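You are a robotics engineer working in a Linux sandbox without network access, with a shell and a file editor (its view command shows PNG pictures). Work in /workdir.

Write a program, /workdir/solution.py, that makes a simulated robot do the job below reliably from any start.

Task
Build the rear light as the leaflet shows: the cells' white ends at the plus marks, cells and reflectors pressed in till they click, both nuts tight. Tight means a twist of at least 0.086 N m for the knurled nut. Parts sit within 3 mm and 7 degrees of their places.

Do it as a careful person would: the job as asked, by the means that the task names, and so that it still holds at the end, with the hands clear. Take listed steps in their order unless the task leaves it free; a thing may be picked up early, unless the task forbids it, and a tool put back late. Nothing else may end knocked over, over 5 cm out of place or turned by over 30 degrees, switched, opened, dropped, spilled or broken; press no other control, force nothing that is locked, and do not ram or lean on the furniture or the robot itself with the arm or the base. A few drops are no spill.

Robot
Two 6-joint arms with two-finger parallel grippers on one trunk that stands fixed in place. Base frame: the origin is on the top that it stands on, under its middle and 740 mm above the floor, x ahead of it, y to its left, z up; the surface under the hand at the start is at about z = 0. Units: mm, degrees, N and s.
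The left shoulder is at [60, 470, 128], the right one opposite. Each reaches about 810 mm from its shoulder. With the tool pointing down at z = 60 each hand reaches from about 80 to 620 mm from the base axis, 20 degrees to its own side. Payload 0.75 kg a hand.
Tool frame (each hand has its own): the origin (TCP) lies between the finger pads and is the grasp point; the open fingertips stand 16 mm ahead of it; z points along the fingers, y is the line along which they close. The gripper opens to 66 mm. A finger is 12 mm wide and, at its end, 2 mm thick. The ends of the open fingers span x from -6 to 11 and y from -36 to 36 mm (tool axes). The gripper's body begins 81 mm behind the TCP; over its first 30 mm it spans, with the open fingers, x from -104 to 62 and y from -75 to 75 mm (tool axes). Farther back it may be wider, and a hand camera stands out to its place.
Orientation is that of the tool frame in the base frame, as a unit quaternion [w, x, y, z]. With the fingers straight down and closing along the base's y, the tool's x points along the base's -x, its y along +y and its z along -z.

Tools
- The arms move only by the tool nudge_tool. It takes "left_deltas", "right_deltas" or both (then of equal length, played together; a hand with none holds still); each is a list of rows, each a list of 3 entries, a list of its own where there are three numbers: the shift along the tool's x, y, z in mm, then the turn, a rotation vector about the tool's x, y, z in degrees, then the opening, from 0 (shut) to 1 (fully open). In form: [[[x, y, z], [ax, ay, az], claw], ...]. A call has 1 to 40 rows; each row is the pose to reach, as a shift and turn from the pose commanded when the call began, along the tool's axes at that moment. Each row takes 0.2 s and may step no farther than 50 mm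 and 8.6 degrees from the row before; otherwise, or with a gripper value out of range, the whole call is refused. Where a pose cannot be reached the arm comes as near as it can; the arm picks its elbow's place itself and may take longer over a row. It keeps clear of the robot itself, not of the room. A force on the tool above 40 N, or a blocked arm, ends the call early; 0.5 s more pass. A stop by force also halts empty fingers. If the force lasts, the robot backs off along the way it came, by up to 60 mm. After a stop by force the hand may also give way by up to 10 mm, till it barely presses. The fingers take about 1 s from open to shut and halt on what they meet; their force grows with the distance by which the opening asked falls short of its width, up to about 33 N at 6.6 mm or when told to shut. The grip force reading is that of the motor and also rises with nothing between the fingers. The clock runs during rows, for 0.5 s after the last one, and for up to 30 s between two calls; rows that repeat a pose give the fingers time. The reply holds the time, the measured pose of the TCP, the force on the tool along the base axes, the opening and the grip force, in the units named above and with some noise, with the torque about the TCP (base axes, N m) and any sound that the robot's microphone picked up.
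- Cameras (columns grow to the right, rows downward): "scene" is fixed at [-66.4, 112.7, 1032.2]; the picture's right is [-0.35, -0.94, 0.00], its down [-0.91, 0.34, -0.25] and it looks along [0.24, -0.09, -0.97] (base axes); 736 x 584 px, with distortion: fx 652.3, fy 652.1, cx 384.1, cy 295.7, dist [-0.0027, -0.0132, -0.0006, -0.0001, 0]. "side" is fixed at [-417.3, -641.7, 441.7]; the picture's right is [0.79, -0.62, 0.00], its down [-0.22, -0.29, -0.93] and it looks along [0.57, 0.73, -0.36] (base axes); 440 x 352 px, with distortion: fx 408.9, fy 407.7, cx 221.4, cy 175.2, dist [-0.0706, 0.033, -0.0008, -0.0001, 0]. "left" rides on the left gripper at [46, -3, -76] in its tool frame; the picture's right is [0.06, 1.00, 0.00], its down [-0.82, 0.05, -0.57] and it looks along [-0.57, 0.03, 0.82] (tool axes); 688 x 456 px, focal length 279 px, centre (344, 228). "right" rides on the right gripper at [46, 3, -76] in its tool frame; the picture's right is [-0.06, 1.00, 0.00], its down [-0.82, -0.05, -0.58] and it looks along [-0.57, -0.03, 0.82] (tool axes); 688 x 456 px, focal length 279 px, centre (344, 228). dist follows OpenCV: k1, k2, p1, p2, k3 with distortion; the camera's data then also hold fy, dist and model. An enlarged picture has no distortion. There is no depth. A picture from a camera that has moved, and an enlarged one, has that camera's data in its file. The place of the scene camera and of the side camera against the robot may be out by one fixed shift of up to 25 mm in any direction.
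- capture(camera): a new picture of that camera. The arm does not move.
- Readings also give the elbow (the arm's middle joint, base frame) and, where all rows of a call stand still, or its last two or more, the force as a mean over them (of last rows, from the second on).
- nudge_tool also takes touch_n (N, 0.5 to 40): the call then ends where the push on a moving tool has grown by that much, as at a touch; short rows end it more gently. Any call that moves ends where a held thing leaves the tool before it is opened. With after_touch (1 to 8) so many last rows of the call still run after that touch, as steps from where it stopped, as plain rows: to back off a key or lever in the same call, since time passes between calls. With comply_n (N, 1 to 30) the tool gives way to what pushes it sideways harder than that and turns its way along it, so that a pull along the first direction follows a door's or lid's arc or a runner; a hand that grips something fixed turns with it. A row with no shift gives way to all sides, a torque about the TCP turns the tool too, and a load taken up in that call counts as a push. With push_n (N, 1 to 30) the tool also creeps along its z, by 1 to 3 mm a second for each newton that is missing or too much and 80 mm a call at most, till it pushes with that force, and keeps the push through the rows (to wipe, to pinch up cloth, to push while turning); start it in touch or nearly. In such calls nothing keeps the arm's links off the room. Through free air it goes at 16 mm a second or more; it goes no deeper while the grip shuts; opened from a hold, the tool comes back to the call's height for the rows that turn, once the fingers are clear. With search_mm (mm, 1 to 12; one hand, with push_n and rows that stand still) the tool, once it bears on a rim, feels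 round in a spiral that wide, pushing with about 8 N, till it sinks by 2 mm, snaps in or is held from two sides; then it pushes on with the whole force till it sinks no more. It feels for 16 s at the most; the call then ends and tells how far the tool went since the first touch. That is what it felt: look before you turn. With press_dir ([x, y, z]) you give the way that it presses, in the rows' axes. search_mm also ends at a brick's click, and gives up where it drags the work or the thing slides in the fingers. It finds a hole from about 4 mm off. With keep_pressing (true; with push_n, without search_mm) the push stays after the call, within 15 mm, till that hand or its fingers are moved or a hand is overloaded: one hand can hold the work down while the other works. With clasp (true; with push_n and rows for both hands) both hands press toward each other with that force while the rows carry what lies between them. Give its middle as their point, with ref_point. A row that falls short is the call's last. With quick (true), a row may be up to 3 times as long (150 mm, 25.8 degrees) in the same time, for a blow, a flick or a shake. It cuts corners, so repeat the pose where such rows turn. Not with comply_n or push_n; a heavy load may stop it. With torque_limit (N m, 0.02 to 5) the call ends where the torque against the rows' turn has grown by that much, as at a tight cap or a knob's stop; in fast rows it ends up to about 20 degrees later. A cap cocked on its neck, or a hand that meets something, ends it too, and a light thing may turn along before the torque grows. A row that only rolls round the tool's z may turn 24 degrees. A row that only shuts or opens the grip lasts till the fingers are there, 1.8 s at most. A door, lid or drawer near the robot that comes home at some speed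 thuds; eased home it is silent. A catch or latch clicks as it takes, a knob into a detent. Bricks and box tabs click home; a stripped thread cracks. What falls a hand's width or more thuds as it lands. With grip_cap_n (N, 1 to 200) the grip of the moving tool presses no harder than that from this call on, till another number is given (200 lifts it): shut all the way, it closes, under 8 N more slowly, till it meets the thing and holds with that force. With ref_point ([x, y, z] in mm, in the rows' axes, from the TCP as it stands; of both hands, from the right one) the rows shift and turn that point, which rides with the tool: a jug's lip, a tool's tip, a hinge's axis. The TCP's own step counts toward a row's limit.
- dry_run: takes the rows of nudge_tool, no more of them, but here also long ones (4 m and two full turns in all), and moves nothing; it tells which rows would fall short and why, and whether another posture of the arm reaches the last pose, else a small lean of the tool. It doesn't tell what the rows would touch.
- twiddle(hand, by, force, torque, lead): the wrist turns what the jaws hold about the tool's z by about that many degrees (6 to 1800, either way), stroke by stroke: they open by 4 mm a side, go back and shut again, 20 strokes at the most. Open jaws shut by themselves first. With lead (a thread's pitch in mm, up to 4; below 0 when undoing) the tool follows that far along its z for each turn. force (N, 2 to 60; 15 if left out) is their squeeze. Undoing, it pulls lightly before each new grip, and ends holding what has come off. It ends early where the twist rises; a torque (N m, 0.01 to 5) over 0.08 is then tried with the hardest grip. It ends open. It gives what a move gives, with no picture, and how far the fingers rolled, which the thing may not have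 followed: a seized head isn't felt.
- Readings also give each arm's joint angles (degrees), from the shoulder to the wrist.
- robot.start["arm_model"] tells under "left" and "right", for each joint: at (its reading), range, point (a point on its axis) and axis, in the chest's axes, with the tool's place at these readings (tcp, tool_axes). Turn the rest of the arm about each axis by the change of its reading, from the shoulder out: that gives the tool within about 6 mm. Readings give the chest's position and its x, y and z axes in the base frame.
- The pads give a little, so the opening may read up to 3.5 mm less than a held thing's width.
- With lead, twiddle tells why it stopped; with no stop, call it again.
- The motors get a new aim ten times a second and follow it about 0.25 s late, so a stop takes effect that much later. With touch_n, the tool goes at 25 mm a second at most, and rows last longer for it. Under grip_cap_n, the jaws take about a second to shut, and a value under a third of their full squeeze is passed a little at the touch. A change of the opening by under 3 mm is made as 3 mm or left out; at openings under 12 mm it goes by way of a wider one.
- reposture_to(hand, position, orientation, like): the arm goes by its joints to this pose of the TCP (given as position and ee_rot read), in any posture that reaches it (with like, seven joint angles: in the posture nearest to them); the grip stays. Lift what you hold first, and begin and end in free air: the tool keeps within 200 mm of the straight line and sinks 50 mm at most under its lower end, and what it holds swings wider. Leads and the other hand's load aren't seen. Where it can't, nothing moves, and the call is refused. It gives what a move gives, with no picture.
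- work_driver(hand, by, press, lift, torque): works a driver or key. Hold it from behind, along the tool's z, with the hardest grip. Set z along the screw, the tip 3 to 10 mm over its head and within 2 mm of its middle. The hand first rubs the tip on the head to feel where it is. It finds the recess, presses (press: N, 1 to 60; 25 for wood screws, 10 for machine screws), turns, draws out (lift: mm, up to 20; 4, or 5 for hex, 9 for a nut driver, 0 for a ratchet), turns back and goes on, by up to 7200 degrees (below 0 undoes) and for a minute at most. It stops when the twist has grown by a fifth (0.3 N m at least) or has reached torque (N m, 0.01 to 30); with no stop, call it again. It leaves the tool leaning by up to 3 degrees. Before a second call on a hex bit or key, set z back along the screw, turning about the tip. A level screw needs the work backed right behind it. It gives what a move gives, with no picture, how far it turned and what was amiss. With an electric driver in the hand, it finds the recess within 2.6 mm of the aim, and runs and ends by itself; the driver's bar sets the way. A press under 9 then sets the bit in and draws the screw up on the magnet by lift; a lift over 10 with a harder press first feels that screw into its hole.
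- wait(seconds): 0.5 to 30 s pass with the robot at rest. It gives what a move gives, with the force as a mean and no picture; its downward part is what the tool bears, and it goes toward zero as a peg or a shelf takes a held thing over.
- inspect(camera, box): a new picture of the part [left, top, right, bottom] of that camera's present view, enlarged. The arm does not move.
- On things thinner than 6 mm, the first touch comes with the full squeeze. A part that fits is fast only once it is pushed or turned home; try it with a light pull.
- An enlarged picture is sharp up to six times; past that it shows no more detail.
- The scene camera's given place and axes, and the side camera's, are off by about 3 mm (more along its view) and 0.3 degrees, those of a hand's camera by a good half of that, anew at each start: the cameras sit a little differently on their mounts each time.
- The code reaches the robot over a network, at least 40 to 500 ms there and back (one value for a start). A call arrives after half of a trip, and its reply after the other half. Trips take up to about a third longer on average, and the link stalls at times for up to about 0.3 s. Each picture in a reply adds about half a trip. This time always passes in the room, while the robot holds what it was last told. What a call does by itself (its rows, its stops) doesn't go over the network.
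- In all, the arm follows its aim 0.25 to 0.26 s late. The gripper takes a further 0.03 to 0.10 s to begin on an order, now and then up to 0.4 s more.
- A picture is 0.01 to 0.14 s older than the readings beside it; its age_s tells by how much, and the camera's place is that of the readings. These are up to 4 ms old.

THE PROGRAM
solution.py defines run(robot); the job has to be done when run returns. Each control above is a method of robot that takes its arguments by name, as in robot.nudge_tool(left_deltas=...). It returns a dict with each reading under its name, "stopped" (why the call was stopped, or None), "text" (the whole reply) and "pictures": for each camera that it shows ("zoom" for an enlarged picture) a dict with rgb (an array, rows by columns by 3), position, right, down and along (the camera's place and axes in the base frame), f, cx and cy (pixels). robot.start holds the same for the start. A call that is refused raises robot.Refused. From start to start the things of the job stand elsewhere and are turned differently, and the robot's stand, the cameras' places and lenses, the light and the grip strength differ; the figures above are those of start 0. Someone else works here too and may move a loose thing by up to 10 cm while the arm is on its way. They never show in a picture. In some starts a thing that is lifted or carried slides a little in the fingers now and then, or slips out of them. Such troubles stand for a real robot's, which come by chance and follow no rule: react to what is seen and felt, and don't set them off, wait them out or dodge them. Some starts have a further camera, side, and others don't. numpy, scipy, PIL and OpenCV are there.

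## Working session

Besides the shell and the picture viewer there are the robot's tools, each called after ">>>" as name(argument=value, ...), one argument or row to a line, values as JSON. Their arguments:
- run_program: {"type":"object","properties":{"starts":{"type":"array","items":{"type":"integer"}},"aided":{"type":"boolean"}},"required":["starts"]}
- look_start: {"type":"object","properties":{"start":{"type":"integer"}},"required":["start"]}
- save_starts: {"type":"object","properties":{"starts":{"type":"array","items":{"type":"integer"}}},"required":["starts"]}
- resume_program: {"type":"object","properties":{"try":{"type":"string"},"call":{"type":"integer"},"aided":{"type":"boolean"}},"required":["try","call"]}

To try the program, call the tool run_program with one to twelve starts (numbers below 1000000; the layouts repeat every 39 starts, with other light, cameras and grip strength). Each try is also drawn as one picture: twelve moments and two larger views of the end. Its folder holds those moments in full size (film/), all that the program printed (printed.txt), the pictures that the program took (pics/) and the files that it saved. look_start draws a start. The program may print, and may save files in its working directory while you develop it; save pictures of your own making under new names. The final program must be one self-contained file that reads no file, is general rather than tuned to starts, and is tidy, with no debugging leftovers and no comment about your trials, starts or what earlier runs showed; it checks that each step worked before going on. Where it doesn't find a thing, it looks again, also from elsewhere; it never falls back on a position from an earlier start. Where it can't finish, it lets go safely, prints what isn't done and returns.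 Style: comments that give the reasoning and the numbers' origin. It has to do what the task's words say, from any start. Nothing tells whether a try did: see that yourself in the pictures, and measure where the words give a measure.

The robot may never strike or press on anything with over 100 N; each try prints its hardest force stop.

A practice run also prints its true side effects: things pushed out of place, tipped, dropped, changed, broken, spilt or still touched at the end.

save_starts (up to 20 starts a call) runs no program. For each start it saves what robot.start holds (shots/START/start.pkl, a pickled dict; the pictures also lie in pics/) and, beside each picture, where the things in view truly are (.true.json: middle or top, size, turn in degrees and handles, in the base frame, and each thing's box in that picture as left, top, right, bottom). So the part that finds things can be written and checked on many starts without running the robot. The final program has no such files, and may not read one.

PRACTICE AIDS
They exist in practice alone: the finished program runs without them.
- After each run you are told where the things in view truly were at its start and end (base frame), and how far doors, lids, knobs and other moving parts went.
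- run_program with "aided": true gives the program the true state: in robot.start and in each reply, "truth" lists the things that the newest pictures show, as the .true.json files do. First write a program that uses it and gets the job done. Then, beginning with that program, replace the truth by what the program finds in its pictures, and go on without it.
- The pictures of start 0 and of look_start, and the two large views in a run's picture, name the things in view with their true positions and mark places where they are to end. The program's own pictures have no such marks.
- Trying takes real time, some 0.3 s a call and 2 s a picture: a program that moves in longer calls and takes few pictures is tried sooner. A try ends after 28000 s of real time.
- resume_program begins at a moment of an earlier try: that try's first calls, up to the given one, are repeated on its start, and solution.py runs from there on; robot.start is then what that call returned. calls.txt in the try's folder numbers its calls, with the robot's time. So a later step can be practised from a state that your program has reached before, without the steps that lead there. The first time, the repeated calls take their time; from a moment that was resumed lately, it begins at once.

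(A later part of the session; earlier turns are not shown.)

```bash
cd /workdir && grep -n "no room" -B45 -A50 solution.py | sed -n 1,170p
```

```text
1274-        for roll in (0, 12, -12) if part.kind is CELL else (0,):
1275-            T = part.pose @ pose(R=turn(EX * roll)) @ pose(place, R)
1276-            found.append((cost + 0.1 * angle_between(T[:3, 2], -EZ), T))
1277-    return sorted(found, key=lambda pair: pair[0])
1278-
1279-
1280-def alike(kind):
1281-    """Turns that leave the part looking the same."""
1282-    if kind is CELL:
1283-        return [pose(R=turn(EX * roll)) for roll in range(-20, 21, 4)]
1284-    return [pose(yaw=yaw) for yaw in np.arange(0, 360, kind.period or 15)]
1285-
1286-
1287-def best_placing(arm, kind, held, seat, things):
1288-    """(cost, tool pose) to bring a part, at held in the tool's frame, to its seat."""
1289-    best, width = (math.inf, None), GRIPS[kind].width_in(held)
1290-    options = []
1291-    for twin in alike(kind):
1292-        T = seat @ twin @ inverse(held)
1293-        turning = abs(wrap(heading(T[:3, 1]) - heading(arm.tool[:3, 1])))
1294-        options.append((arm.effort(T) + 0.15 * angle_between(T[:3, 2], -EZ) + 0.002 * turning, T))
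1295-    for cost, T in sorted(options, key=lambda pair: pair[0]):
1296-        if cost < best[0] and arm.effort(raised(T, max(25, STUD_Z + 12 - seat[2, 3]))) < math.inf:
1297-            cost += tightness(clearance(raised(T, 1), [width + 4], things))
1298-            best = min(best, (cost, T), key=lambda pair: pair[0])
1299-    return best
1300-
1301-
1302-def leaning(F, lean):
1303-    """The tool's pose with its pads at the level frame F, closing along that frame's y."""
1304-    return F @ pose(R=DOWN @ turn(EY * lean)) @ pose(-PADS)
1305-
1306-
1307-def turning_place(arm, spots, things):
1308-    """A level frame on the table about which the hand has room to swing from side to side."""
1309-    options = []
1310-    for spot, yaw in itertools.product(spots, (60, 90, 120, -60, -90, -120)):       # not toward mast or leaflet
1311-        F = pose(spot + 8 * EZ, yaw=yaw)
1312-        ends = [leaning(F, lean) for lean in (BACKSWING, 0, FORESWING)]
1313-        cost = sum(arm.effort(T) + arm.effort(raised(T, 70)) for T in ends) + 0.01 * norm(spot - arm.tool[:3, 3])
1314-        if cost < math.inf and not near_robot(F):
1315-            room = min(clearance(T, [FULL_OPENING], things) for T in ends)
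1316-            options.append((cost + tightness(room) - room, F))
1317-    cost, F = min(options, key=lambda pair: pair[0], default=(math.inf, None))
1318-    if cost == math.inf:
1319:        raise Trouble("there is no room to turn a part over")
1320-    return F
1321-
1322-
1323-class Plan:
1324-    def __init__(self, cost=math.inf, arm=None, grasp=None, opening=FULL_OPENING):
1325-        self.cost, self.arm, self.grasp, self.opening = cost, arm, grasp, opening
1326-
1327-
1328-def near_robot(T):
1329-    return ROBOT.shape.distance(T[None, :3, 3])[0] < 140
1330-
1331-
1332-def best_grasp(arms, part, things, seat=None, allowed=lambda arm, T, opening: True):
1333-    """The cheapest way to take the part, and to put it on its seat too if one is given.
1334-    A hand that stands over the part already is preferred, turned as it is."""
1335-    best, placings = Plan(), {}
1336-    for base, T in grasps(part):
1337-        if base >= best.cost:
1338-            break
1339-        held = inverse(T) @ part.pose
1340-        width = GRIPS[part.kind].width_in(held)
1341-        # 5 mm of air on each side of the part where there is room for it, else 2.5.
1342-        openings = [width + 5] if near_robot(T) else [width + 5, min(width + 10, FULL_OPENING)]
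1343-        for arm in arms:
1344-            cost = base + arm.effort(T) + 4 * (not arm.is_over(T))
1345-            if cost >= best.cost or arm.effort(raised(T, 35)) == math.inf:
1346-                continue
1347-            if carry(T, finger_points(width + 10))[:, 2].min() < 0.8:
1348-                continue
1349-            extra, opening = min((tightness(clearance(T, [width, o], things)) + 0.4 * (width + 10 - o), o)
1350-                                 for o in openings)
1351-            cost += extra
1352-            if seat is not None and cost < best.cost:
1353-                key = arm.name, tuple(np.round(held[:3, 2:] if part.kind.period == 0 else held[:3], 2).ravel())
1354-                if key not in placings:
1355-                    placings[key] = best_placing(arm, part.kind, held, seat, things)[0]
1356-                cost += placings[key]
1357-            if cost < best.cost and allowed(arm, T, opening):
1358-                best = Plan(cost, arm, T, opening)
1359-    return best
1360-
1361-
1362-# ----------------------------------------------------------------------------------------
1363-# The workplace. The world's frame is the scene camera's, set down so that the holder stands at z = 0.
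1364-# ----------------------------------------------------------------------------------------
1365-PARTS = (COVER, BOARD, REFLECTOR, CELL, NUT, CUP)        # the large ones first: they hide look-alikes
1366-FOUND = 0.6                                              # the least quality of a true match
1367-
1368-
1369-def hand_pose(x, y, z, yaw=0.0):
--
1698-        held[1, 3] = 0                       # the fingers have brought it to their middle
1699-        arm.load, arm.held = part, held
1700-        self.loose.remove(part)
1701-        arm.lift(25)
1702-
1703-    def take(self, part, seat):
1704-        """Picks the part up, in a way that suits the seat's pose if one is given."""
1705-        plan, surveyed = self.size_up(part, seat), self.surveyed
1706-        self.pick_up(part, plan)
1707-        self.check_hand(plan.arm)
1708-        self.surveyed = surveyed
1709-        return plan.arm
1710-
1711-    def let_go(self, arm):
1712-        part, arm.load = arm.load, None
1713-        part.pose = arm.tool @ arm.held
1714-        arm.relax()
1715-        arm.set_fingers(GRIPS[part.kind].width_in(arm.held) + 5)
1716-        arm.lift(25)
1717-        return part
1718-
1719-    def put_down(self, arm, T):
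1720-        """Sets the held part on the table, with the tool placed and turned as T but for its height."""
1721-        T = raised(T, -carry(T @ arm.held, arm.load.kind.shape.points[:, :3])[:, 2].min())
1722-        self.travel(arm, raised(T, 20))
1723-        arm.lower(raised(T, -1.5), TOUCH)
1724-        self.loose.append(self.let_go(arm))
1725-        return self.loose[-1]
1726-
1727-    def free_spots(self, kind):
1728-        spots = [np.array([x, y, kind.rest]) for x in range(170, 400, 30) for y in range(-420, 421, 30)]
1729-        return [spot for spot in spots if min(thing.distance(spot[None])[0] for thing in self.things) > kind.size + 30]
1730-
1731-    def set_aside(self, arm, seat):
1732-        """Puts the held part down on a free spot from where an arm can take it to the seat's pose."""
1733-        kind, options = arm.load.kind, []
1734-        # One that has swung far in the fingers is not set down level: it swings back as it meets the table.
1735-        held = pose(PADS, turn(EY * (arm.swing - np.clip(arm.swing, -32, 32)))) @ pose(-PADS) @ arm.held
1736-        spots = sorted(self.free_spots(kind), key=lambda spot: max(norm(spot - shoulder(side)) for side in (1, -1)))
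1737-        for spot, yaw in itertools.product(spots[:24:3], (0, 90, 180, 270)[:max(1, kind.period // 90)]):
1738-            there = Thing(kind, pose(spot, yaw=yaw))
1739-            cost, T = best_placing(arm, kind, held, there.pose, self.things)
1740-            if cost < math.inf:
1741-                options.append((cost + best_grasp(self.arms, there, self.things, seat).cost, T))
1742-        if not options:
1743:            raise Trouble(f"there is no room to put the {kind.name} down")
1744-        part = self.put_down(arm, min(options, key=lambda pair: pair[0])[1])
1745-        part.pose = settled(kind, at_height(part.pose, kind.rest))
1746-
1747-    def turn_over(self, arm):
1748-        """Rolls the held part back onto its foot, a quarter turn at a time. For each, the hand takes it leaning
1749-        one way and sets it down leaning the other; the last degrees it tips by itself."""
1750-        part, middle = arm.load, arm.load.kind.shape.boxes[0][0]
1751-        F = turning_place(arm, self.free_spots(part.kind), self.things)
1752-        while True:
1753-            roll = 180 if arm.swing > 90 else 90 if arm.swing > BACKSWING - 6 else 0
1754-            self.put_down(arm, leaning(F, max(arm.swing - roll, FORESWING)))
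1755-            if roll >= part.kind.roll:
1756-                break
1757-            # Off the part's middle, so that the fingertips stay 1.5 mm over the table when it lies flat.
1758-            pads = pose(carry(part.pose, middle), F[:3, :3]) @ pose((2.5, 0, 2))
1759-            opening = min(GRIPS[part.kind].width_in(arm.held) + 16, FULL_OPENING)
1760-            self.pick_up(part, Plan(0, arm, leaning(pads, BACKSWING), opening))
1761-        self.loose.remove(part)              # the next look at the table tells how it has come to lie
1762-
1763-    def fetch(self, seats):
1764-        """Gets a part for one of these seats into a hand that reaches that seat, and gives the seat."""
1765-        kind, arm = seats[0].kind, self.busy
1766-        for _ in range(4):
1767-            if arm and arm.load and arm.load.kind is kind.fallen:
1768-                self.turn_over(arm)
1769-            elif arm and arm.load:
1770-                seat = min(seats, key=lambda seat: best_placing(arm, kind, arm.held, seat.pose, self.things)[0])
```

View /workdir/runs/061_start143/film.png

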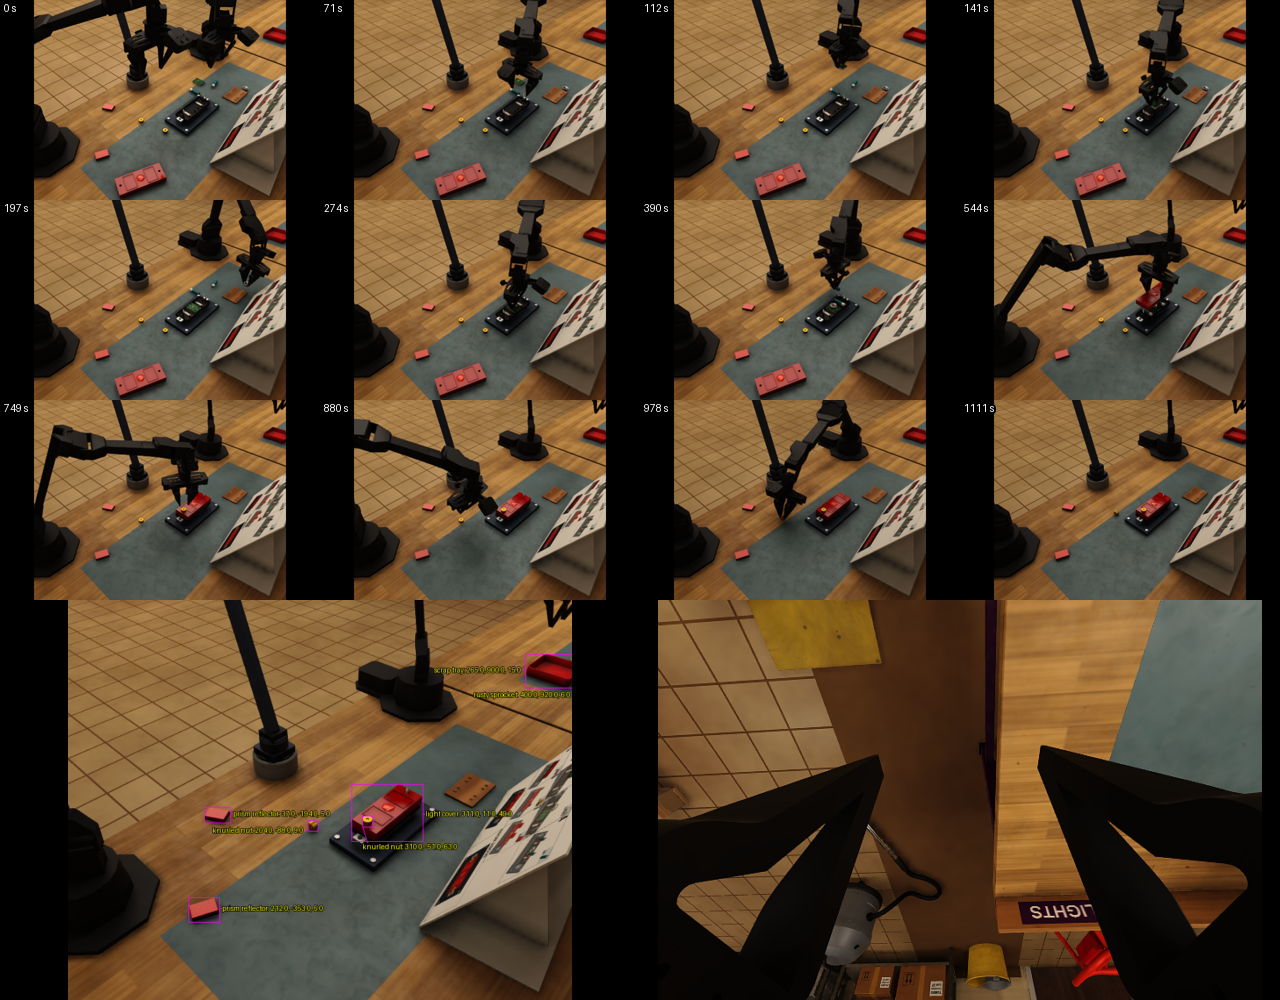

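```bash
cd /workdir && cat src/f_plan.py | sed -n 1,150p
```

```text
# ----------------------------------------------------------------------------------------
# Planning: how to take a part so that it can be put in, clear of everything else.
# Costs are rough weights; 1 stands for about 4 degrees of lean, or 3 mm off a part's middle.
# ----------------------------------------------------------------------------------------
class Grip:
    """How a sort of part is handled.

    across, width: the axis that the fingers close along (None: any) and the part's width there.
    tips, squeeze: the fingertips' height in the part's frame, and their force.
    slides, lifts: other places for the fingers, to the side and upward.
    entry: the height over its seat at which the part meets pegs, studs or rims.
    stop: the most that it stays over its seat once it has passed them and is set down lightly.
    crosswise: its width the other way, if it can be taken so too, to bring it out of a corner.
    """

    def __init__(self, across, width, tips, squeeze, slides, lifts, entry=0, stop=0, crosswise=None):
        self.across, self.width, self.tips, self.squeeze = across, width, tips, squeeze
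        self.slides, self.lifts, self.entry, self.stop, self.crosswise = slides, lifts, entry, stop, crosswise

    def width_in(self, held):
        """The width between the fingers of a part that is at held in the tool's frame."""
        return self.crosswise if self.crosswise and abs(held[1, :3] @ self.across) < 0.7 else self.width


# The tips stay 1.5 mm off the table and 2 mm over the frames on the cover.
GRIPS = {
    BOARD: Grip(EY, 34, 1.5, 20, (0, 6, -6, 12, -12), (0, 2.5), PEG_Z - FLOOR_Z, 3, crosswise=46),
    CUP: Grip(None, 24, 1.8, 12, (0,), (0, 3, 5.5), 5.5, 2.5),
    CELL: Grip(EY, 14, -4, 33, (0, 4, -4, 8, -8), (0, 2), 10.5, 6.5),
    COVER: Grip(EX, 58, 3, 33, (0, 8, -8, 16, -16), (0, 5, 10.5), STUD_Z - WALL_Z - COVER_TOP + 3, 3),
    NUT: Grip(None, 18, 3, 15, (0,), (0, 3), STUD_Z - WALL_Z - COVER_TOP, 7),
    REFLECTOR: Grip(EX, 44, 4.2, 33, (0, 4, -4), (0, 1.5), FRAME_TOP - COVER_TOP, 3.5, crosswise=29),
    BOARD.fallen: Grip(EX, 46, 6, 20, (0,), (0, 2.5), crosswise=34),
    CUP.fallen: Grip(None, 24, 1.8, 12, (0,), (0, 3)),
    NUT.fallen: Grip(EY, 18, 3, 15, (0,), (0, 2)),
    REFLECTOR.fallen: Grip(EX, 44, 1.5, 33, (0, 4, -4), (0, 2.5), crosswise=29),
}
LEANS = (0, 8, -8, 16, -16, 24, -24, 32, -32)            # of the hand, about the line that the fingers close along
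BACKSWING, FORESWING = 36, -46           # the most that leaves its body and its camera 12 mm over the table
BODY = body_points()
PADS = np.array([2, 0, TIP_Z - 4])           # where the fingers bear on a part


def clearance(T, openings, things):
    """The least room round the fingers at these openings; the gripper's body needs 8 mm more."""
    fingers, body = carry(T, np.vstack([finger_points(o) for o in openings])), carry(T, BODY)
    room = min(10.0, body[:, 2].min() - 8)   # over the table
    for thing in things:
        away = thing.distance(T[None, :3, 3])[0]
        if away < 130:
            room = min(room, thing.distance(fingers).min())
        if away < 200:
            room = min(room, thing.distance(body).min() - 8)
    return room


def tightness(room):
    return math.inf if room < 0.4 else 3.0 * max(0, 3 - room) ** 2


def grasps(part):
    """(cost, tool pose) for the ways to close the fingers on the part, the plainest first."""
    grip, found = GRIPS[part.kind], []
    yaws = np.arange(0, 360, 15) if grip.across is None else heading(grip.across) + np.array([-90, 90])
    turns = [(yaw, 0) for yaw in yaws] + [(yaw + 90, 20) for yaw in yaws if grip.crosswise]      # a last resort
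    for (yaw, cost), lean, slide, lift in itertools.product(turns, LEANS, grip.slides, grip.lifts):
        cost += 0.15 * abs(lean) + 0.3 * abs(slide) + 0.6 * lift
        R = turn(EZ * yaw) @ DOWN @ turn(EY * lean)
        corners = np.array([[-1.2, 0, TIP_Z], [8.5, 0, TIP_Z]]) @ R.T
        place = np.r_[(turn(EZ * yaw) @ EX * slide - R @ PADS)[:2], grip.tips + lift - corners[:, 2].min()]
        for roll in (0, 12, -12) if part.kind is CELL else (0,):
            T = part.pose @ pose(R=turn(EX * roll)) @ pose(place, R)
            found.append((cost + 0.1 * angle_between(T[:3, 2], -EZ), T))
    return sorted(found, key=lambda pair: pair[0])


def alike(kind):
    """Turns that leave the part looking the same."""
    if kind is CELL:
        return [pose(R=turn(EX * roll)) for roll in range(-20, 21, 4)]
    return [pose(yaw=yaw) for yaw in np.arange(0, 360, kind.period or 15)]


def best_placing(arm, kind, held, seat, things):
    """(cost, tool pose) to bring a part, at held in the tool's frame, to its seat."""
    best, width = (math.inf, None), GRIPS[kind].width_in(held)
    options = []
    for twin in alike(kind):
        T = seat @ twin @ inverse(held)
        turning = abs(wrap(heading(T[:3, 1]) - heading(arm.tool[:3, 1])))
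        options.append((arm.effort(T) + 0.15 * angle_between(T[:3, 2], -EZ) + 0.002 * turning, T))
    for cost, T in sorted(options, key=lambda pair: pair[0]):
        if cost < best[0] and arm.effort(raised(T, max(25, STUD_Z + 12 - seat[2, 3]))) < math.inf:
            cost += tightness(clearance(raised(T, 1), [width + 4], things))
            best = min(best, (cost, T), key=lambda pair: pair[0])
    return best


def leaning(F, lean):
    """The tool's pose with its pads at the level frame F, closing along that frame's y."""
    return F @ pose(R=DOWN @ turn(EY * lean)) @ pose(-PADS)


def turning_place(arm, spots, things):
    """A level frame on the table about which the hand has room to swing from side to side."""
    options = []
    for spot, yaw in itertools.product(spots, (60, 90, 120, -60, -90, -120)):       # not toward mast or leaflet
        F = pose(spot + 8 * EZ, yaw=yaw)
        ends = [leaning(F, lean) for lean in (BACKSWING, 0, FORESWING)]
        cost = sum(arm.effort(T) + arm.effort(raised(T, 70)) for T in ends) + 0.01 * norm(spot - arm.tool[:3, 3])
        if cost < math.inf and not near_robot(F):
            room = min(clearance(T, [FULL_OPENING], things) for T in ends)
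            options.append((cost + tightness(room) - room, F))
    cost, F = min(options, key=lambda pair: pair[0], default=(math.inf, None))
    if cost == math.inf:
        raise Trouble("there is no room to turn a part over")
    return F


class Plan:
    def __init__(self, cost=math.inf, arm=None, grasp=None, opening=FULL_OPENING):
        self.cost, self.arm, self.grasp, self.opening = cost, arm, grasp, opening


def near_robot(T):
    return ROBOT.shape.distance(T[None, :3, 3])[0] < 140


def best_grasp(arms, part, things, seat=None, allowed=lambda arm, T, opening: True):
    """The cheapest way to take the part, and to put it on its seat too if one is given.
    A hand that stands over the part already is preferred, turned as it is."""
    best, placings = Plan(), {}
    for base, T in grasps(part):
        if base >= best.cost:
            break
        held = inverse(T) @ part.pose
        width = GRIPS[part.kind].width_in(held)
        # 5 mm of air on each side of the part where there is room for it, else 2.5.
        openings = [width + 5] if near_robot(T) else [width + 5, min(width + 10, FULL_OPENING)]
        for arm in arms:
            cost = base + arm.effort(T) + 4 * (not arm.is_over(T))
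            if cost >= best.cost or arm.effort(raised(T, 35)) == math.inf:
                continue
            if carry(T, finger_points(width + 10))[:, 2].min() < 0.8:
                continue
            extra, opening = min((tightness(clearance(T, [width, o], things)) + 0.4 * (width + 10 - o), o)
                                 for o in openings)
            cost += extra
```

```bash
cd /workdir && cat src/g_job.py
```

```text
# ----------------------------------------------------------------------------------------
# The workplace. The world's frame is the scene camera's, set down so that the holder stands at z = 0.
# ----------------------------------------------------------------------------------------
PARTS = (COVER, BOARD, REFLECTOR, CELL, NUT, CUP)        # the large ones first: they hide look-alikes
FOUND = 0.6                                              # the least quality of a true match


def hand_pose(x, y, z, yaw=0.0):
    return pose((x, y, z), turn(EZ * yaw) @ DOWN)


def at_height(T, z):
    return raised(T, z - T[2, 3])


def settled(kind, T):
    """A measured pose without the tilt and height that a thing on the table cannot have."""
    if kind is CELL:
        across = unit(np.cross(EZ, T[:3, 0]))
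        T = pose(T[:3, 3], np.c_[T[:3, 0], across, np.cross(T[:3, 0], across)])
    if T[2, 3] > kind.rest + (1.5 if kind is CELL else 4):
        return T
    return pose((*T[:2, 3], kind.rest), yaw=heading(T[:3, 0]))


class Workplace:
    """Knows what stands where, and moves the hands among it."""

    def __init__(self, robot):
        self.robot = robot
        self.arms = [Arm(robot, "left"), Arm(robot, "right")]
        self.busy = None                     # the arm that is over the table
        self.holder = self.scene_camera = None
        self.fixed, self.fitted, self.loose = [Thing(ROBOT, pose())], [], []
        self.surveyed, self.missed = False, []

    @property
    def things(self):
        return self.fixed + self.fitted + self.loose

    def apart_from(self, part):
        return [thing for thing in self.things if thing is not part]

    def on_holder(self, part):
        return (np.abs(carry(inverse(self.holder.pose), part.pose[:3, 3])[:2]) < PLATE).all()

    # ---- Moving about -------------------------------------------------------------------

    def in_lane(self, T):
        """T, moved along x to where the hand can turn clear of mast, arm's foot and leaflet."""
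        T = T.copy()
        T[0, 3] = max(T[0, 3], 170 + 0.6 * np.clip(abs(T[1, 3]) - 300, 0, 150))
        for thing in self.fixed:
            while thing.kind is LEAFLET and thing.distance(T[None, :3, 3] + 81 * EZ)[0] < 135:
                T[0, 3] -= 5
        return T

    def allowed(self, arm, T, opening):
        """Near itself the robot has the last word; it judges by how far the fingers are open at the time.
        It is asked with 6 mm to spare toward mast or foot, and with 3 once the hand has seen the part from near."""
        if not near_robot(T):
            return True
        if abs(arm.claw * FULL_OPENING - opening) > 1:
            self.rise(arm)
            arm.set_fingers(opening)
        toward = unit(min((-T[:2, 3], shoulder(arm.side)[:2] - T[:2, 3]), key=norm))
        nearer = displaced(T, np.r_[toward * (3 if arm.is_over(T) else 6), 0, 0, 0, 0])
        return arm.allows(self.in_lane(at_height(T, 200)), raised(T, 60), nearer)

    def travel(self, arm, T, opening=None):
        """Up as far as the things under the way need, across, and down to T."""
        if not arm.in_step:
            arm.get_in_step()
        way = [arm.tool, T]
        if norm(gap(*way)[:2]) > 40 or norm(gap(*way)[3:]) > 20:
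            way[1:1] = [self.in_lane(P) for P in way]
        line = np.vstack([np.linspace(a[:3, 3], b[:3, 3], 40) for a, b in zip(way, way[1:])]) * [1, 1, 0]
        # The body of a leaning hand hangs low, and far out to the side.
        width, under = 60 + 2 * max(angle_between(P[:3, 2], -EZ) for P in way), TIP_Z
        if arm.load:
            points = carry(arm.held, arm.load.kind.shape.points[:, :3])
            width = max(width, arm.load.kind.size + 20)
            under = max(under, *(-(points @ P[2, :3]).min() for P in way))
        top = max([thing.top for thing in self.things
                   if thing.kind not in (ROBOT, LEAFLET) and thing.distance(line).min() < width], default=0)
        cruise = max(top, 22) + under + 20   # 22 mm is the tallest part, wherever it may have got to
        if way[0][2, 3] < cruise - 5:
            arm.go(arm.within_reach(at_height(way[0], cruise)), step=15)
        level = [arm.within_reach(at_height(P, max(cruise, min(way[0][2, 3], T[2, 3])))) for P in way[1:]]
        arm.go(*level, opening=opening)
        if abs(level[-1][2, 3] - T[2, 3]) > 1:
            arm.go(T, step=15)

    def rise(self, arm):
        """Up to where nothing is in the fingers' way."""
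        if not arm.in_step:
            arm.get_in_step()
        arm.go(arm.within_reach(at_height(arm.tool, max(arm.tool[2, 3], 130))))

    def park(self, arm):
        """To the arm's own side, out of the other's way and of the scene camera's view."""
        self.rise(arm)
        arm.go(arm.within_reach(self.in_lane(arm.tool)), hand_pose(300, 420 * arm.side, 250),
               hand_pose(306, 642 * arm.side, 250), opening=FULL_OPENING)

    def use(self, arm):
        """Only one arm at a time is over the table."""
        if self.busy not in (None, arm):
            self.park(self.busy)
        self.busy = arm
        if arm and len(arm.calibration.sightings) < 3:
            self.calibrate(arm)

    def upright_over(self, point):
        """The better arm to stand straight over a point, and its tool's pose there with the wrist unturned."""
        poses = {arm: hand_pose(*point, heading(point - shoulder(arm.side))) for arm in self.arms}
        arm = min(self.arms, key=lambda arm: arm.effort(poses[arm]) + arm.effort(raised(poses[arm], 30))
                  + 4 * (arm is not self.busy))
        self.use(arm)
        return arm, poses[arm]

    # ---- Looking ------------------------------------------------------------------------

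    def survey(self):
        """Finds the holder, the leaflet, the tray and the loose parts in the scene camera."""
        self.use(None)
        view = scene_view(self.robot)
        if self.holder is None:
            found = find(HOLDER, view, view.pose, area=np.array([[60, -200], [440, 200]]), height=15, tries=2)
            if not found or found[0].quality < FOUND:
                raise Trouble("the holder is not to be seen")
            T = found[0].pose
            self.holder = Thing(HOLDER, pose((*T[:2, 3], 0), yaw=heading(T[:3, 0])))
            self.scene_camera = raised(view.pose, -T[2, 3])
        # What lies askew on the holder is known from a hand's camera; this one would not make it out.
        self.fixed[1:], self.loose = [self.holder], list(filter(self.on_holder, self.loose))
        for kind in (LEAFLET, *PARTS, TRAY, *(kind.fallen for kind in PARTS if kind.fallen)):
            wanted = kind.count - sum(thing.kind.upright is kind.upright for thing in self.things)
            if wanted:
                self.note(find(kind, view, self.scene_camera, self.things), wanted)
        # Heights show poorly from so far above, but what lies over the tray lies on it.
        for tray, part in itertools.product(self.fixed, self.loose):
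            if tray.kind is TRAY and tray.distance(at_height(part.pose, 3)[None, :3, 3])[0] < 0:
                part.pose = at_height(part.pose, max(part.pose[2, 3], tray.pose[2, 3] + TRAY_Z + part.kind.rest))
        self.surveyed = True

    def note(self, found, wanted=1):
        """Takes the best matches for things, and tells whether there were any."""
        # What a hand has twice failed to see from near is only a look-alike.
        found = [thing for thing in found if thing.quality > FOUND and
                 sum(norm(gap(thing.pose, T)[:2]) < 8 for T in self.missed) < 2]
        for thing in sorted(found, key=lambda thing: -thing.quality)[:wanted]:
            thing.pose = settled(thing.kind, thing.pose)
            (self.loose if thing.kind.upright in PARTS else self.fixed).append(thing)
        return bool(found)

    def doubt(self, part):
        """A part was not where it was taken to be: it has to be looked for again."""
        self.missed.append(part.pose)
        self.loose.remove(part)
        self.surveyed = False

    def sweep_table(self, kind):
        """Looks for a part with the hands' cameras, first round the mast, which hides it from the scene camera."""
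        for (x, yaw), y in itertools.product(((190, 180), (240, 0), (400, 0)), (40, 220, 400, -40, -220, -400)):
            arm = self.arms[y < 0]
            self.use(arm)
            self.travel(arm, arm.within_reach(self.in_lane(hand_pose(x, y, 170, yaw))), FULL_OPENING)
            view, camera = arm.look(), arm.camera
            middle = camera[:2, 3] + 140 * unit(camera[:2, 2])       # of what shows over and between the fingers
            area = np.array([middle - 155, middle + 155])
            if self.note([thing for lying in kind.ways for thing in find(lying, view, camera, self.things, area)]):
                return True
        return False

    def sweep_holder(self, kind):
        """Looks for a part that has fallen onto the plate, into the housing or onto the cover."""
        middle = self.holder.pose[:2, 3]
        area, levels = np.array([middle - 115, middle + 115]), (PLATE_Z, FLOOR_Z + 3, WALL_Z + 3, WALL_Z + COVER_TOP)
        for yaw in (-90, 90):
            arm, T = self.upright_over(np.r_[middle, 150])
            self.travel(arm, arm.within_reach(T @ pose(yaw=yaw)), FULL_OPENING)
            self.sight_holder(arm)
            view = arm.look()
            found = [thing for lying, level in itertools.product(kind.ways, levels)
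                     for thing in find(lying, view, arm.camera, self.fitted, area, level, 3)]
            if self.note(filter(self.on_holder, found)):
                return True
        return False

    def sweep(self, kind):
        if not self.sweep_table(kind) and not self.sweep_holder(kind):
            self.missed, self.surveyed = [], False       # then it is one of the supposed look-alikes after all
            raise Trouble(f"no {kind.name} is to be seen")

    def in_the_way(self, arm, part):
        """What may hide a part from the hand's camera."""
        load = [(arm.load.kind.shape, inverse(arm.mount) @ arm.held)] if arm.load else []
        return occluders(self.apart_from(part), arm.camera) + load

    def sight_holder(self, arm):
        return arm.sight(arm.look(), HOLDER.shape, self.holder.pose, others=self.in_the_way(arm, self.holder))

    def calibrate(self, arm):
        """Looks at the holder with the wrist turned four ways: that tells the joints' errors apart."""
        x, y = self.holder.pose[:2, 3]
        for z, yaw, side in ((170, 0, 20), (115, 70, 0), (110, -90, 30), (120, -180, 0), (105, 0, -25)):
            self.travel(arm, arm.within_reach(hand_pose(x, y + side * arm.side, z, yaw * arm.side)), FULL_OPENING)
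            if not arm.calibration.sightings:
                arm.find_mount()
            self.sight_holder(arm)
        if len(arm.calibration.sightings) < 3:
            raise Trouble(f"the {arm.name} hand's camera does not make out the holder")

    def measure(self, arm, part):
        """A wide look at a loose part under the hand, to aim a close one."""
        kind, unrest = part.kind, (2, 3) if self.on_holder(part) else (0.7, 0.5)
        for close in (False, True):
            seen = inverse(arm.camera) @ part.pose
            view = arm.look(carry(seen, kind.shape.points[:, :3]) if close else None)
            if close and kind.upright in (CUP, NUT):
                kind, turned = likeliest_way(kind.upright, seen, view, *unrest)
                part.kind, part.pose, seen = kind, part.pose @ turned, seen @ turned
            play = resting_freedom(kind, seen, 3, 3, *unrest)
            fit = arm.sight(view, kind.near if close else kind.shape, part.pose, play, self.in_the_way(arm, part))
            if fit.share > 0.65 and fit.count > 25:
                part.pose = settled(kind, arm.camera @ fit.pose)
            elif close:
                self.doubt(part)
                raise Trouble(f"the {kind.name} is not where it was seen")

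    def check_hand(self, arm):
        """Measures where the part sits in the fingers; it may have slid or swung between them."""
        kind = arm.load.kind
        seen = inverse(arm.mount) @ arm.held
        view = arm.look(carry(seen, kind.shape.points[:, :3]))
        pads = inverse(arm.mount) @ pose(PADS)
        for doubt in (1, 3):
            fit = search(kind.near, seen, view, doubt * freedom(pads, (1.5, 0.4, 1.5), (1, 4, 1), seen[:3, 3]))
            if fit.share > 0.5 and fit.count > 20:
                arm.held = arm.mount @ fit.pose
                return
        raise Trouble(f"the {kind.name} is not to be made out between the fingers")

    def check_place(self, arm, part):
        """Measures a part on the holder, from over it. False if it is not there."""
        kind = part.kind
        seen = inverse(arm.camera) @ part.pose
        view = arm.look(carry(seen, kind.shape.points[:, :3]))
        free = freedom(seen, (1, 1, 1.2), (1.5 * (kind is not CELL), 1.5, 2 * (kind.period > 0)), seen[:3, 3])
        for doubt in (1, 4):
            fit = search(kind.near, seen, view, doubt * free, self.in_the_way(arm, part))
            if fit.share > 0.5 and fit.count > 25:
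                part.pose = arm.camera @ fit.pose
                return True
        return False
```

```bash
cd /workdir && cat src/h_job.py; tail -75 runs/061_start143/calls.txt | cut -c1-150
```

```text
# ----------------------------------------------------------------------------------------
# The job, in the leaflet's order: each part, what carries it, and its places on that.
# ----------------------------------------------------------------------------------------
STEPS = (
    (BOARD, HOLDER, [(0, 0, FLOOR_Z)]),
    (CUP, BOARD, [(0, 0, BOARD_TOP)]),
    (CELL, HOLDER, [(0, CELL_Y, 39.3), (0, -CELL_Y, 39.3)]),
    (COVER, HOLDER, [(0, 0, WALL_Z)]),
    (NUT, HOLDER, [(0, STUD_Y, WALL_Z + COVER_TOP), (0, -STUD_Y, WALL_Z + COVER_TOP)]),
    (REFLECTOR, COVER, [(0, FRAME_Y, COVER_TOP), (0, -FRAME_Y, COVER_TOP)]),
)
TOUCH = 6          # N; more than the joints' friction takes up
FIRM = 36          # N; a push fit takes up to 25 N, and the joints' friction up to 8
PITCH = 0.8        # mm; the studs are M5
PATIENCE = 12      # tries with any one part
STROKE = 300       # degrees; most of the wrist's range
TWIST = 0.105      # N m; 0.086 is asked for, and the rest is for the errors of the reading


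class Seat:
    def __init__(self, kind, base, place):
        self.kind, self.base, self.place = kind, base, pose(place)
        self.part, self.misses, self.pushes, self.clicked, self.done = None, 0, 0, False, False

    @property
    def pose(self):
        return self.base.pose @ self.place

    def nearest(self):
        """Of the poses in which the part looks seated, the one most like its own."""
        twins = [self.pose @ twin for twin in alike(self.kind)]
        return min(twins, key=lambda T: norm(gap(self.part.pose, T)[3:]))

    def offset(self):
        """How far the part is from its place: sideways, upward and the angle."""
        off, axis = gap(self.part.pose, self.nearest()), 0 if self.kind is CELL else 2
        tilt = angle_between(self.part.pose[:3, axis], self.pose[:3, axis])
        return norm(off[:2]), off[2], tilt if self.kind in (CELL, CUP, NUT) else norm(off[3:])


class Job(Workplace):
    def __init__(self, robot):
        super().__init__(robot)
        self.seats, self.troubled = {}, False

    # ---- Taking and putting -------------------------------------------------------------

    def size_up(self, part, seat):
        """Plans the grasp. The part is measured with the hand turned as it will grasp, so that
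        what is unknown about the arm is the same in both."""
        others = self.apart_from(part)
        plan = best_grasp(self.arms, part, others, seat, self.allowed)
        for _ in range(3):
            if plan.arm:
                arm, T = plan.arm, plan.grasp @ pose(-60 * EZ)
                self.use(arm)
            else:
                arm, T = self.upright_over(self.in_lane(at_height(part.pose, 100))[:3, 3])
            self.travel(arm, arm.within_reach(T), plan.opening)
            self.measure(arm, part)
            plan = best_grasp(self.arms, part, others, seat, self.allowed)
            if plan.arm is arm and arm.is_over(plan.grasp):
                return plan
        raise Trouble(f"there is no way to take the {part.kind.name}")

    def pick_up(self, part, plan):
        grip, arm = GRIPS[part.kind], plan.arm
        above = part.top + 4 - carry(plan.grasp, finger_points(plan.opening))[:, 2].min()
        self.travel(arm, raised(plan.grasp, above + 15), plan.opening)
        arm.come_down(raised(plan.grasp, above), PADS, 1.0)
        self.surveyed = False                # from here on a mishap may move things
        if abs(arm.lower(plan.grasp, TOUCH)) > 2.5:      # held up by something, or let down by a slipping joint
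            raise Trouble(f"the fingers did not come level with the {part.kind.name}")
        arm.set_fingers(0, grip_cap_n=grip.squeeze)
        held = inverse(arm.tool) @ part.pose
        if not arm.grips(grip.width_in(held)):
            self.doubt(part)
            raise Trouble(f"the fingers did not shut on the {part.kind.name}")
        held[1, 3] = 0                       # the fingers have brought it to their middle
        arm.load, arm.held = part, held
        self.loose.remove(part)
        arm.lift(25)

    def take(self, part, seat):
        """Picks the part up, in a way that suits the seat's pose if one is given."""
        plan, surveyed = self.size_up(part, seat), self.surveyed
        self.pick_up(part, plan)
        self.check_hand(plan.arm)
        self.surveyed = surveyed
        return plan.arm

    def let_go(self, arm):
        part, arm.load = arm.load, None
        part.pose = arm.tool @ arm.held
        arm.relax()
        arm.set_fingers(GRIPS[part.kind].width_in(arm.held) + 5)
        arm.lift(25)
        return part

    def put_down(self, arm, T):
        """Sets the held part on the table, with the tool placed and turned as T but for its height."""
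        T = raised(T, -carry(T @ arm.held, arm.load.kind.shape.points[:, :3])[:, 2].min())
        self.travel(arm, raised(T, 20))
        arm.lower(raised(T, -1.5), TOUCH)
        self.loose.append(self.let_go(arm))
        return self.loose[-1]

    def free_spots(self, kind):
        spots = [np.array([x, y, kind.rest]) for x in range(170, 400, 30) for y in range(-420, 421, 30)]
        return [spot for spot in spots if min(thing.distance(spot[None])[0] for thing in self.things) > kind.size + 30]

    def set_aside(self, arm, seat):
        """Puts the held part down on a free spot from where an arm can take it to the seat's pose."""
        kind, options = arm.load.kind, []
        # One that has swung far in the fingers is not set down level: it swings back as it meets the table.
        held = pose(PADS, turn(EY * (arm.swing - np.clip(arm.swing, -32, 32)))) @ pose(-PADS) @ arm.held
        spots = sorted(self.free_spots(kind), key=lambda spot: max(norm(spot - shoulder(side)) for side in (1, -1)))
        for spot, yaw in itertools.product(spots[:24:3], (0, 90, 180, 270)[:max(1, kind.period // 90)]):
            there = Thing(kind, pose(spot, yaw=yaw))
            cost, T = best_placing(arm, kind, held, there.pose, self.things)
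            if cost < math.inf:
                options.append((cost + best_grasp(self.arms, there, self.things, seat).cost, T))
        if not options:
            raise Trouble(f"there is no room to put the {kind.name} down")
        part = self.put_down(arm, min(options, key=lambda pair: pair[0])[1])
        part.pose = settled(kind, at_height(part.pose, kind.rest))

    def turn_over(self, arm):
        """Rolls the held part back onto its foot, a quarter turn at a time. For each, the hand takes it leaning
        one way and sets it down leaning the other; the last degrees it tips by itself."""
        part, middle = arm.load, arm.load.kind.shape.boxes[0][0]
        F = turning_place(arm, self.free_spots(part.kind), self.things)
        while True:
            roll = 180 if arm.swing > 90 else 90 if arm.swing > BACKSWING - 6 else 0
            self.put_down(arm, leaning(F, max(arm.swing - roll, FORESWING)))
            if roll >= part.kind.roll:
                break
            # Off the part's middle, so that the fingertips stay 1.5 mm over the table when it lies flat.
            pads = pose(carry(part.pose, middle), F[:3, :3]) @ pose((2.5, 0, 2))
            opening = min(GRIPS[part.kind].width_in(arm.held) + 16, FULL_OPENING)
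            self.pick_up(part, Plan(0, arm, leaning(pads, BACKSWING), opening))
        self.loose.remove(part)              # the next look at the table tells how it has come to lie

    def fetch(self, seats):
        """Gets a part for one of these seats into a hand that reaches that seat, and gives the seat."""
        kind, arm = seats[0].kind, self.busy
        for _ in range(4):
            if arm and arm.load and arm.load.kind is kind.fallen:
                self.turn_over(arm)
            elif arm and arm.load:
                seat = min(seats, key=lambda seat: best_placing(arm, kind, arm.held, seat.pose, self.things)[0])
                if best_placing(arm, kind, arm.held, seat.pose, self.things)[1] is not None:
                    return seat
                self.set_aside(arm, seat.pose)
            if not self.surveyed:
                self.survey()
            if not any(part.kind in kind.ways for part in self.loose):
                self.sweep(kind)
                for seat in seats:           # it may have slipped from the fingers right into its place
                    if self.loose[-1].kind is kind and norm(gap(self.loose[-1].pose, seat.pose)[:2]) < 2.5:
                        self.assign(self.loose.pop(), seat)
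                        return seat
            parts = [part for part in self.loose if part.kind in kind.ways]
            parts = list(filter(self.on_holder, parts)) or parts         # one that lies there is in the way
            pairs = [(best_grasp(self.arms, part, self.apart_from(part), seat.pose, self.allowed).cost, part, seat)
                     for part in parts for seat in seats]
            cost, part, seat = min(pairs, key=lambda pair: pair[0])
            arm = self.take(part, seat.pose if cost < math.inf else None)
        raise Trouble(f"no arm brings the {kind.name} to its place")

    def aim(self, arm, seat):
        """The tool's pose that has the held part on its seat. After each miss it lies farther along
        a spiral, out to the 0.9 mm that the measurements may be off."""
        place = seat.pose
        if seat.kind is COVER:               # its walls pass the cells' ends by 1 mm: it meets them half way
            a, b = (carry(inverse(place), cell.part.pose[:3, 3])[0] / 2 for cell in self.seats[CELL])
            place = place @ pose((a + b) / 2 * EX, yaw=heading((2 * CELL_Y, b - a)))
        T = best_placing(arm, seat.kind, arm.held, place, self.things)[1]
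        if T is None:
            raise Trouble(f"the {seat.kind.name} sits badly in the fingers")
        return pose(turn(EZ * 137.5 * seat.misses) @ EX * min(0.3 * seat.misses, 0.9)) @ T

    def hover(self, arm, seat):
        """Brings the held part to 2 mm over where it meets its seat, true to half a millimetre."""
        kind, height = seat.kind, GRIPS[seat.kind].entry + 2
        self.travel(arm, raised(self.aim(arm, seat), height + 15))
        self.check_hand(arm)
        self.sight_holder(arm)
        ends = np.array([[0, 0, 0]] if kind.period == 0 else [[20, 0, 0], [-20, 0, 0]])
        ends = np.array([[0, STUD_Y, 0], [0, -STUD_Y, 0]]) if kind is COVER else ends
        for _ in range(3):
            arm.come_down(raised(self.aim(arm, seat), height), carry(arm.held, ends), 0.5)
            self.check_hand(arm)
            if kind is REFLECTOR:
                self.check_cover(arm, seat.base)
            T = self.aim(arm, seat)
            if arm.miss(T, carry(arm.held, ends))[0] < 0.9:
                break
        return T

    def check_cover(self, arm, cover):
        """The cover has play on the studs, and its frames leave the reflectors none."""
        seen = inverse(arm.camera) @ cover.pose
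        play = freedom(seen, (0.5, 0.5, 0.1), (0.05, 0.05, 0.4), seen[:3, 3])
        fit = arm.sight(arm.look(carry(seen, COVER.shape.points[:, :3])), COVER.shape, cover.pose, play,
                        self.in_the_way(arm, cover))
        if fit.share > 0.5 and fit.count > 40:
            cover.pose = arm.camera @ fit.pose

    def put_in(self, arm, seat):
        kind = seat.kind
        T = self.hover(arm, seat)
        if arm.lower(raised(T, -1.5), TOUCH) - 1.5 > GRIPS[kind].stop:
            seat.misses += 1
            raise Trouble(f"the {kind.name} does not go in")
        self.assign(arm.load, seat)
        self.let_go(arm)
        seat.part.pose = raised(seat.nearest(), max(seat.offset()[1], 0))
        seat.clicked = arm.clicked

    def assign(self, part, seat):
        self.fitted.append(part)
        seat.part, seat.pushes, seat.clicked = part, 0, False

    def unseat(self, seat):
        self.fitted.remove(seat.part)
        self.loose.append(seat.part)
        seat.part = None

    # ---- Making it fast -----------------------------------------------------------------

    def inspect_seat(self, seat):
        """Looks at a part that has been put in, and gives its height over the seat.
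        One that lies beside its place in two views counts as loose again."""
        part, arm, expected = seat.part, self.busy, seat.part.pose
        for again in (False, True):
            part.pose = expected
            if again or arm is None or norm(gap(arm.tool, part.pose)[:2]) > 45:
                arm, T = self.upright_over(np.r_[part.pose[:2, 3], STUD_Z + 40])
                T = T @ pose(yaw=-70 if arm.roll > 0 else 70)
            else:
                T = at_height(arm.tool, max(STUD_Z, part.pose[2, 3] + part.kind.top) + 30)
            self.travel(arm, arm.within_reach(T), FULL_OPENING)
            self.sight_holder(arm)
            seen = self.check_place(arm, part)
            aside, above, angle = seat.offset()
            if seen and aside < 2.5 and -3 < above < GRIPS[seat.kind].stop and angle < 6:
                return above
        self.unseat(seat)
        raise Trouble(f"the {seat.kind.name} does not lie in its place")

    def press_home(self, seat):
        """Presses on the part's middle with the shut fingertips."""
        top = seat.part.pose[:3, 3] + seat.kind.top * EZ
        arm, T = self.upright_over(top + TIP_Z * EZ)
        T = T @ pose(-3.6 * EX)              # the middle of the tips
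        self.travel(arm, raised(T, 25), 0)
        arm.come_down(raised(T, 4), TIP_Z * EZ, 1.0)
        seat.pushes += 1
        try:
            arm.lower(raised(T, -8), FIRM)
            arm.relax()
            arm.lift(25)
        finally:
            seat.clicked = arm.clicked

    def screw(self, seat, above, pace):
        """Up to four strokes on a nut that stands so far above the cover. Gives the angle after which it
        withstood TWIST, or infinity if it did not.

        Once the nut bears, its twist grows by 0.015 N m a degree, and fingers that slip on it walk off it.
        As a stop comes 0.25 s late, the strokes that may end on the cover go at the slow pace.
        """
        # The tips stand 5 mm over the nut's foot, which keeps them over the frames as they go down with it.
        arm, T = self.upright_over(seat.pose[:3, 3] + (max(above, 0) + 5 + TIP_Z) * EZ)
        T = T @ pose(yaw=-STROKE / 2) @ pose(-1.5 * EX)       # the nut toward the middle of the pads
        self.travel(arm, raised(T, 25), 28)
        arm.come_down(raised(T, 9), TIP_Z * EZ, 0.9)
        if arm.lower(T, TOUCH) > 2.5:
            raise Trouble("the fingers met the nut")
        arm.relax(2.5)                       # as far as the nut goes down; the push also makes the thread catch
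        turned, stopped = 0, False
        while turned < 4 * STROKE - 30 and not stopped:
            if arm.roll > STROKE / 2 - 30:
                arm.roll_to(-STROKE / 2)
            arm.set_fingers(0, grip_cap_n=200)
            if not arm.grips(GRIPS[NUT].width):
                raise Trouble("the fingers did not shut on the nut")
            # The twist counts from a call's start, so each grip is turned in one call, of 40 rows at most.
            start, rate = arm.roll, 23 if above - PITCH * (turned + STROKE) / 360 > 1.2 else pace
            try:
                arm.roll_to(min(start + 38 * rate, STROKE / 2), rate, torque_limit=TWIST)
            except Trouble:
                stopped = "torque grew" in arm.reply["stopped"] and arm.grips(GRIPS[NUT].width)
                if not stopped:
                    raise
            turned += arm.roll - start
            arm.set_fingers(28)
        arm.lift(25)
        return turned if stopped else math.inf

    def tighten(self, seat, above):
        """A nut is tight when it is seen to be down and withstands TWIST in a fresh grip."""
        pace = 4.0
        for _ in range(5):
            turned = self.screw(seat, above, pace)
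            above = self.inspect_seat(seat)
            if turned < 30 and above < 1.5:
                return
            pace = 2.0 if turned < math.inf else 4.0
        raise Trouble("the nut does not come tight")

    def click_in(self, seat):
        """A part that two firm pushes do not click in rests on a rim or a contact tab: it is put in anew."""
        while not seat.clicked:
            if seat.pushes == 2:
                self.unseat(seat)
                raise Trouble(f"the {seat.kind.name} does not click")
            self.press_home(seat)
            if not seat.clicked:
                self.inspect_seat(seat)
        seat.part.pose = at_height(seat.part.pose, seat.pose[2, 3])

    def make_fast(self, seat):
        above = self.inspect_seat(seat)
        if seat.kind is NUT:
            self.tighten(seat, above)
        elif seat.kind in (CELL, REFLECTOR):
            self.click_in(seat)
        seat.done = True

    # ---- The whole ----------------------------------------------------------------------

    def recover(self):
        """After a trouble: the hand comes free, and keeps a part only if it truly has it."""
        arm = self.busy
        if arm is None:
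            return
        arm.relax()
        if arm.load:
            arm.set_fingers(0, hold=3)
            if not arm.grips(GRIPS[arm.load.kind].width_in(arm.held)):
                arm.load, self.surveyed = None, False
        if not arm.load:
            arm.set_fingers(arm.opening + 8)
        arm.lift(30)

    def step(self, seats):
        """One go at the next thing to do for these seats."""
        seat = next((seat for seat in seats if seat.part and not seat.done), None)
        if seat is None:
            seat = self.fetch([seat for seat in seats if not seat.part])
        if seat.part is None:
            self.put_in(self.busy, seat)
        self.make_fast(seat)

    def persist(self, action, *arguments):
        """Does something, over again after each trouble. Tells whether it got done."""
        for _ in range(PATIENCE):
            try:
                if self.troubled:
                    self.recover()
                self.troubled = False
                action(*arguments)
                return True
            except (Trouble, self.robot.Refused, np.linalg.LinAlgError) as trouble:
                print(f"trouble: {trouble}")
                self.troubled = True
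        return False

    def get_ready(self):
        for arm in self.arms:
            self.park(arm)
        self.survey()

    def build(self):
        """Fits the parts in their order. Each step rests on those before it, so it ends where one fails."""
        for kind, carrier, places in STEPS:
            base = next(thing for thing in self.things if thing.kind is carrier)
            seats = self.seats[kind] = [Seat(kind, base, place) for place in places]
            while not all(seat.done for seat in seats):
                if not self.persist(self.step, seats):
                    return

    def withdraw(self):
        """Puts down whatever is still held and takes the hand away."""
        if self.busy and self.busy.load:
            self.set_aside(self.busy, None)
        self.use(None)

    def report(self):
        for kind, _, places in STEPS:
            done = sum(seat.done for seat in self.seats.get(kind, []))
            if done < len(places):
                print(f"not done: {kind.name} ({done} of {len(places)} fitted)")


def run(robot):
    job = Job(robot)
    if job.persist(job.get_ready):
        job.build()
    if not job.persist(job.withdraw):
        print("not done: the hand is not clear of the work")
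    job.report()
457 918.9 s nudge_tool
458 927.3 s nudge_tool
459 927.8 s capture
460 928.4 s inspect
461 929.1 s inspect
462 929.8 s inspect
463 930.5 s inspect
464 931.2 s inspect
465 931.9 s inspect
466 952.2 s nudge_tool
467 954.0 s nudge_tool
468 955.6 s nudge_tool
469 956.0 s capture
470 956.9 s inspect
471 960.1 s nudge_tool
472 961.6 s nudge_tool
473 963.6 s nudge_tool
474 966.5 s nudge_tool
475 967.7 s nudge_tool
476 969.0 s nudge_tool
477 970.4 s nudge_tool
478 971.6 s nudge_tool
479 973.1 s nudge_tool
480 974.8 s nudge_tool
481 976.1 s nudge_tool
482 977.9 s nudge_tool
483 980.8 s nudge_tool
484 981.3 s inspect
485 986.2 s nudge_tool
486 987.9 s nudge_tool
487 990.6 s nudge_tool
488 995.2 s nudge_tool
489 997.0 s nudge_tool
490 999.7 s nudge_tool
491 1004.4 s nudge_tool
492 1006.2 s nudge_tool
493 1008.9 s nudge_tool
494 1013.4 s nudge_tool
495 1015.1 s nudge_tool
496 1017.3 s nudge_tool
497 1021.5 s nudge_tool
498 1023.3 s nudge_tool
499 1025.6 s nudge_tool
500 1029.9 s nudge_tool
501 1031.6 s nudge_tool
502 1034.0 s nudge_tool
503 1038.3 s nudge_tool
504 1040.1 s nudge_tool
505 1042.6 s nudge_tool
506 1047.2 s nudge_tool
507 1049.0 s nudge_tool
508 1051.3 s nudge_tool
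509 1055.7 s nudge_tool
510 1057.5 s nudge_tool
511 1059.8 s nudge_tool
512 1064.3 s nudge_tool
513 1066.0 s nudge_tool
514 1068.4 s nudge_tool
515 1072.3 s nudge_tool
516 1074.1 s nudge_tool
517 1076.7 s nudge_tool
518 1081.3 s nudge_tool
519 1083.3 s nudge_tool
520 1084.9 s nudge_tool
521 1086.4 s nudge_tool
522 1088.0 s nudge_tool
523 1089.3 s nudge_tool
524 1090.9 s nudge_tool
525 1092.4 s nudge_tool
526 1094.3 s nudge_tool
527 1095.8 s nudge_tool
528 1098.1 s nudge_tool
529 1099.9 s nudge_tool
530 1109.5 s nudge_tool
531 1110.8 s nudge_tool
```

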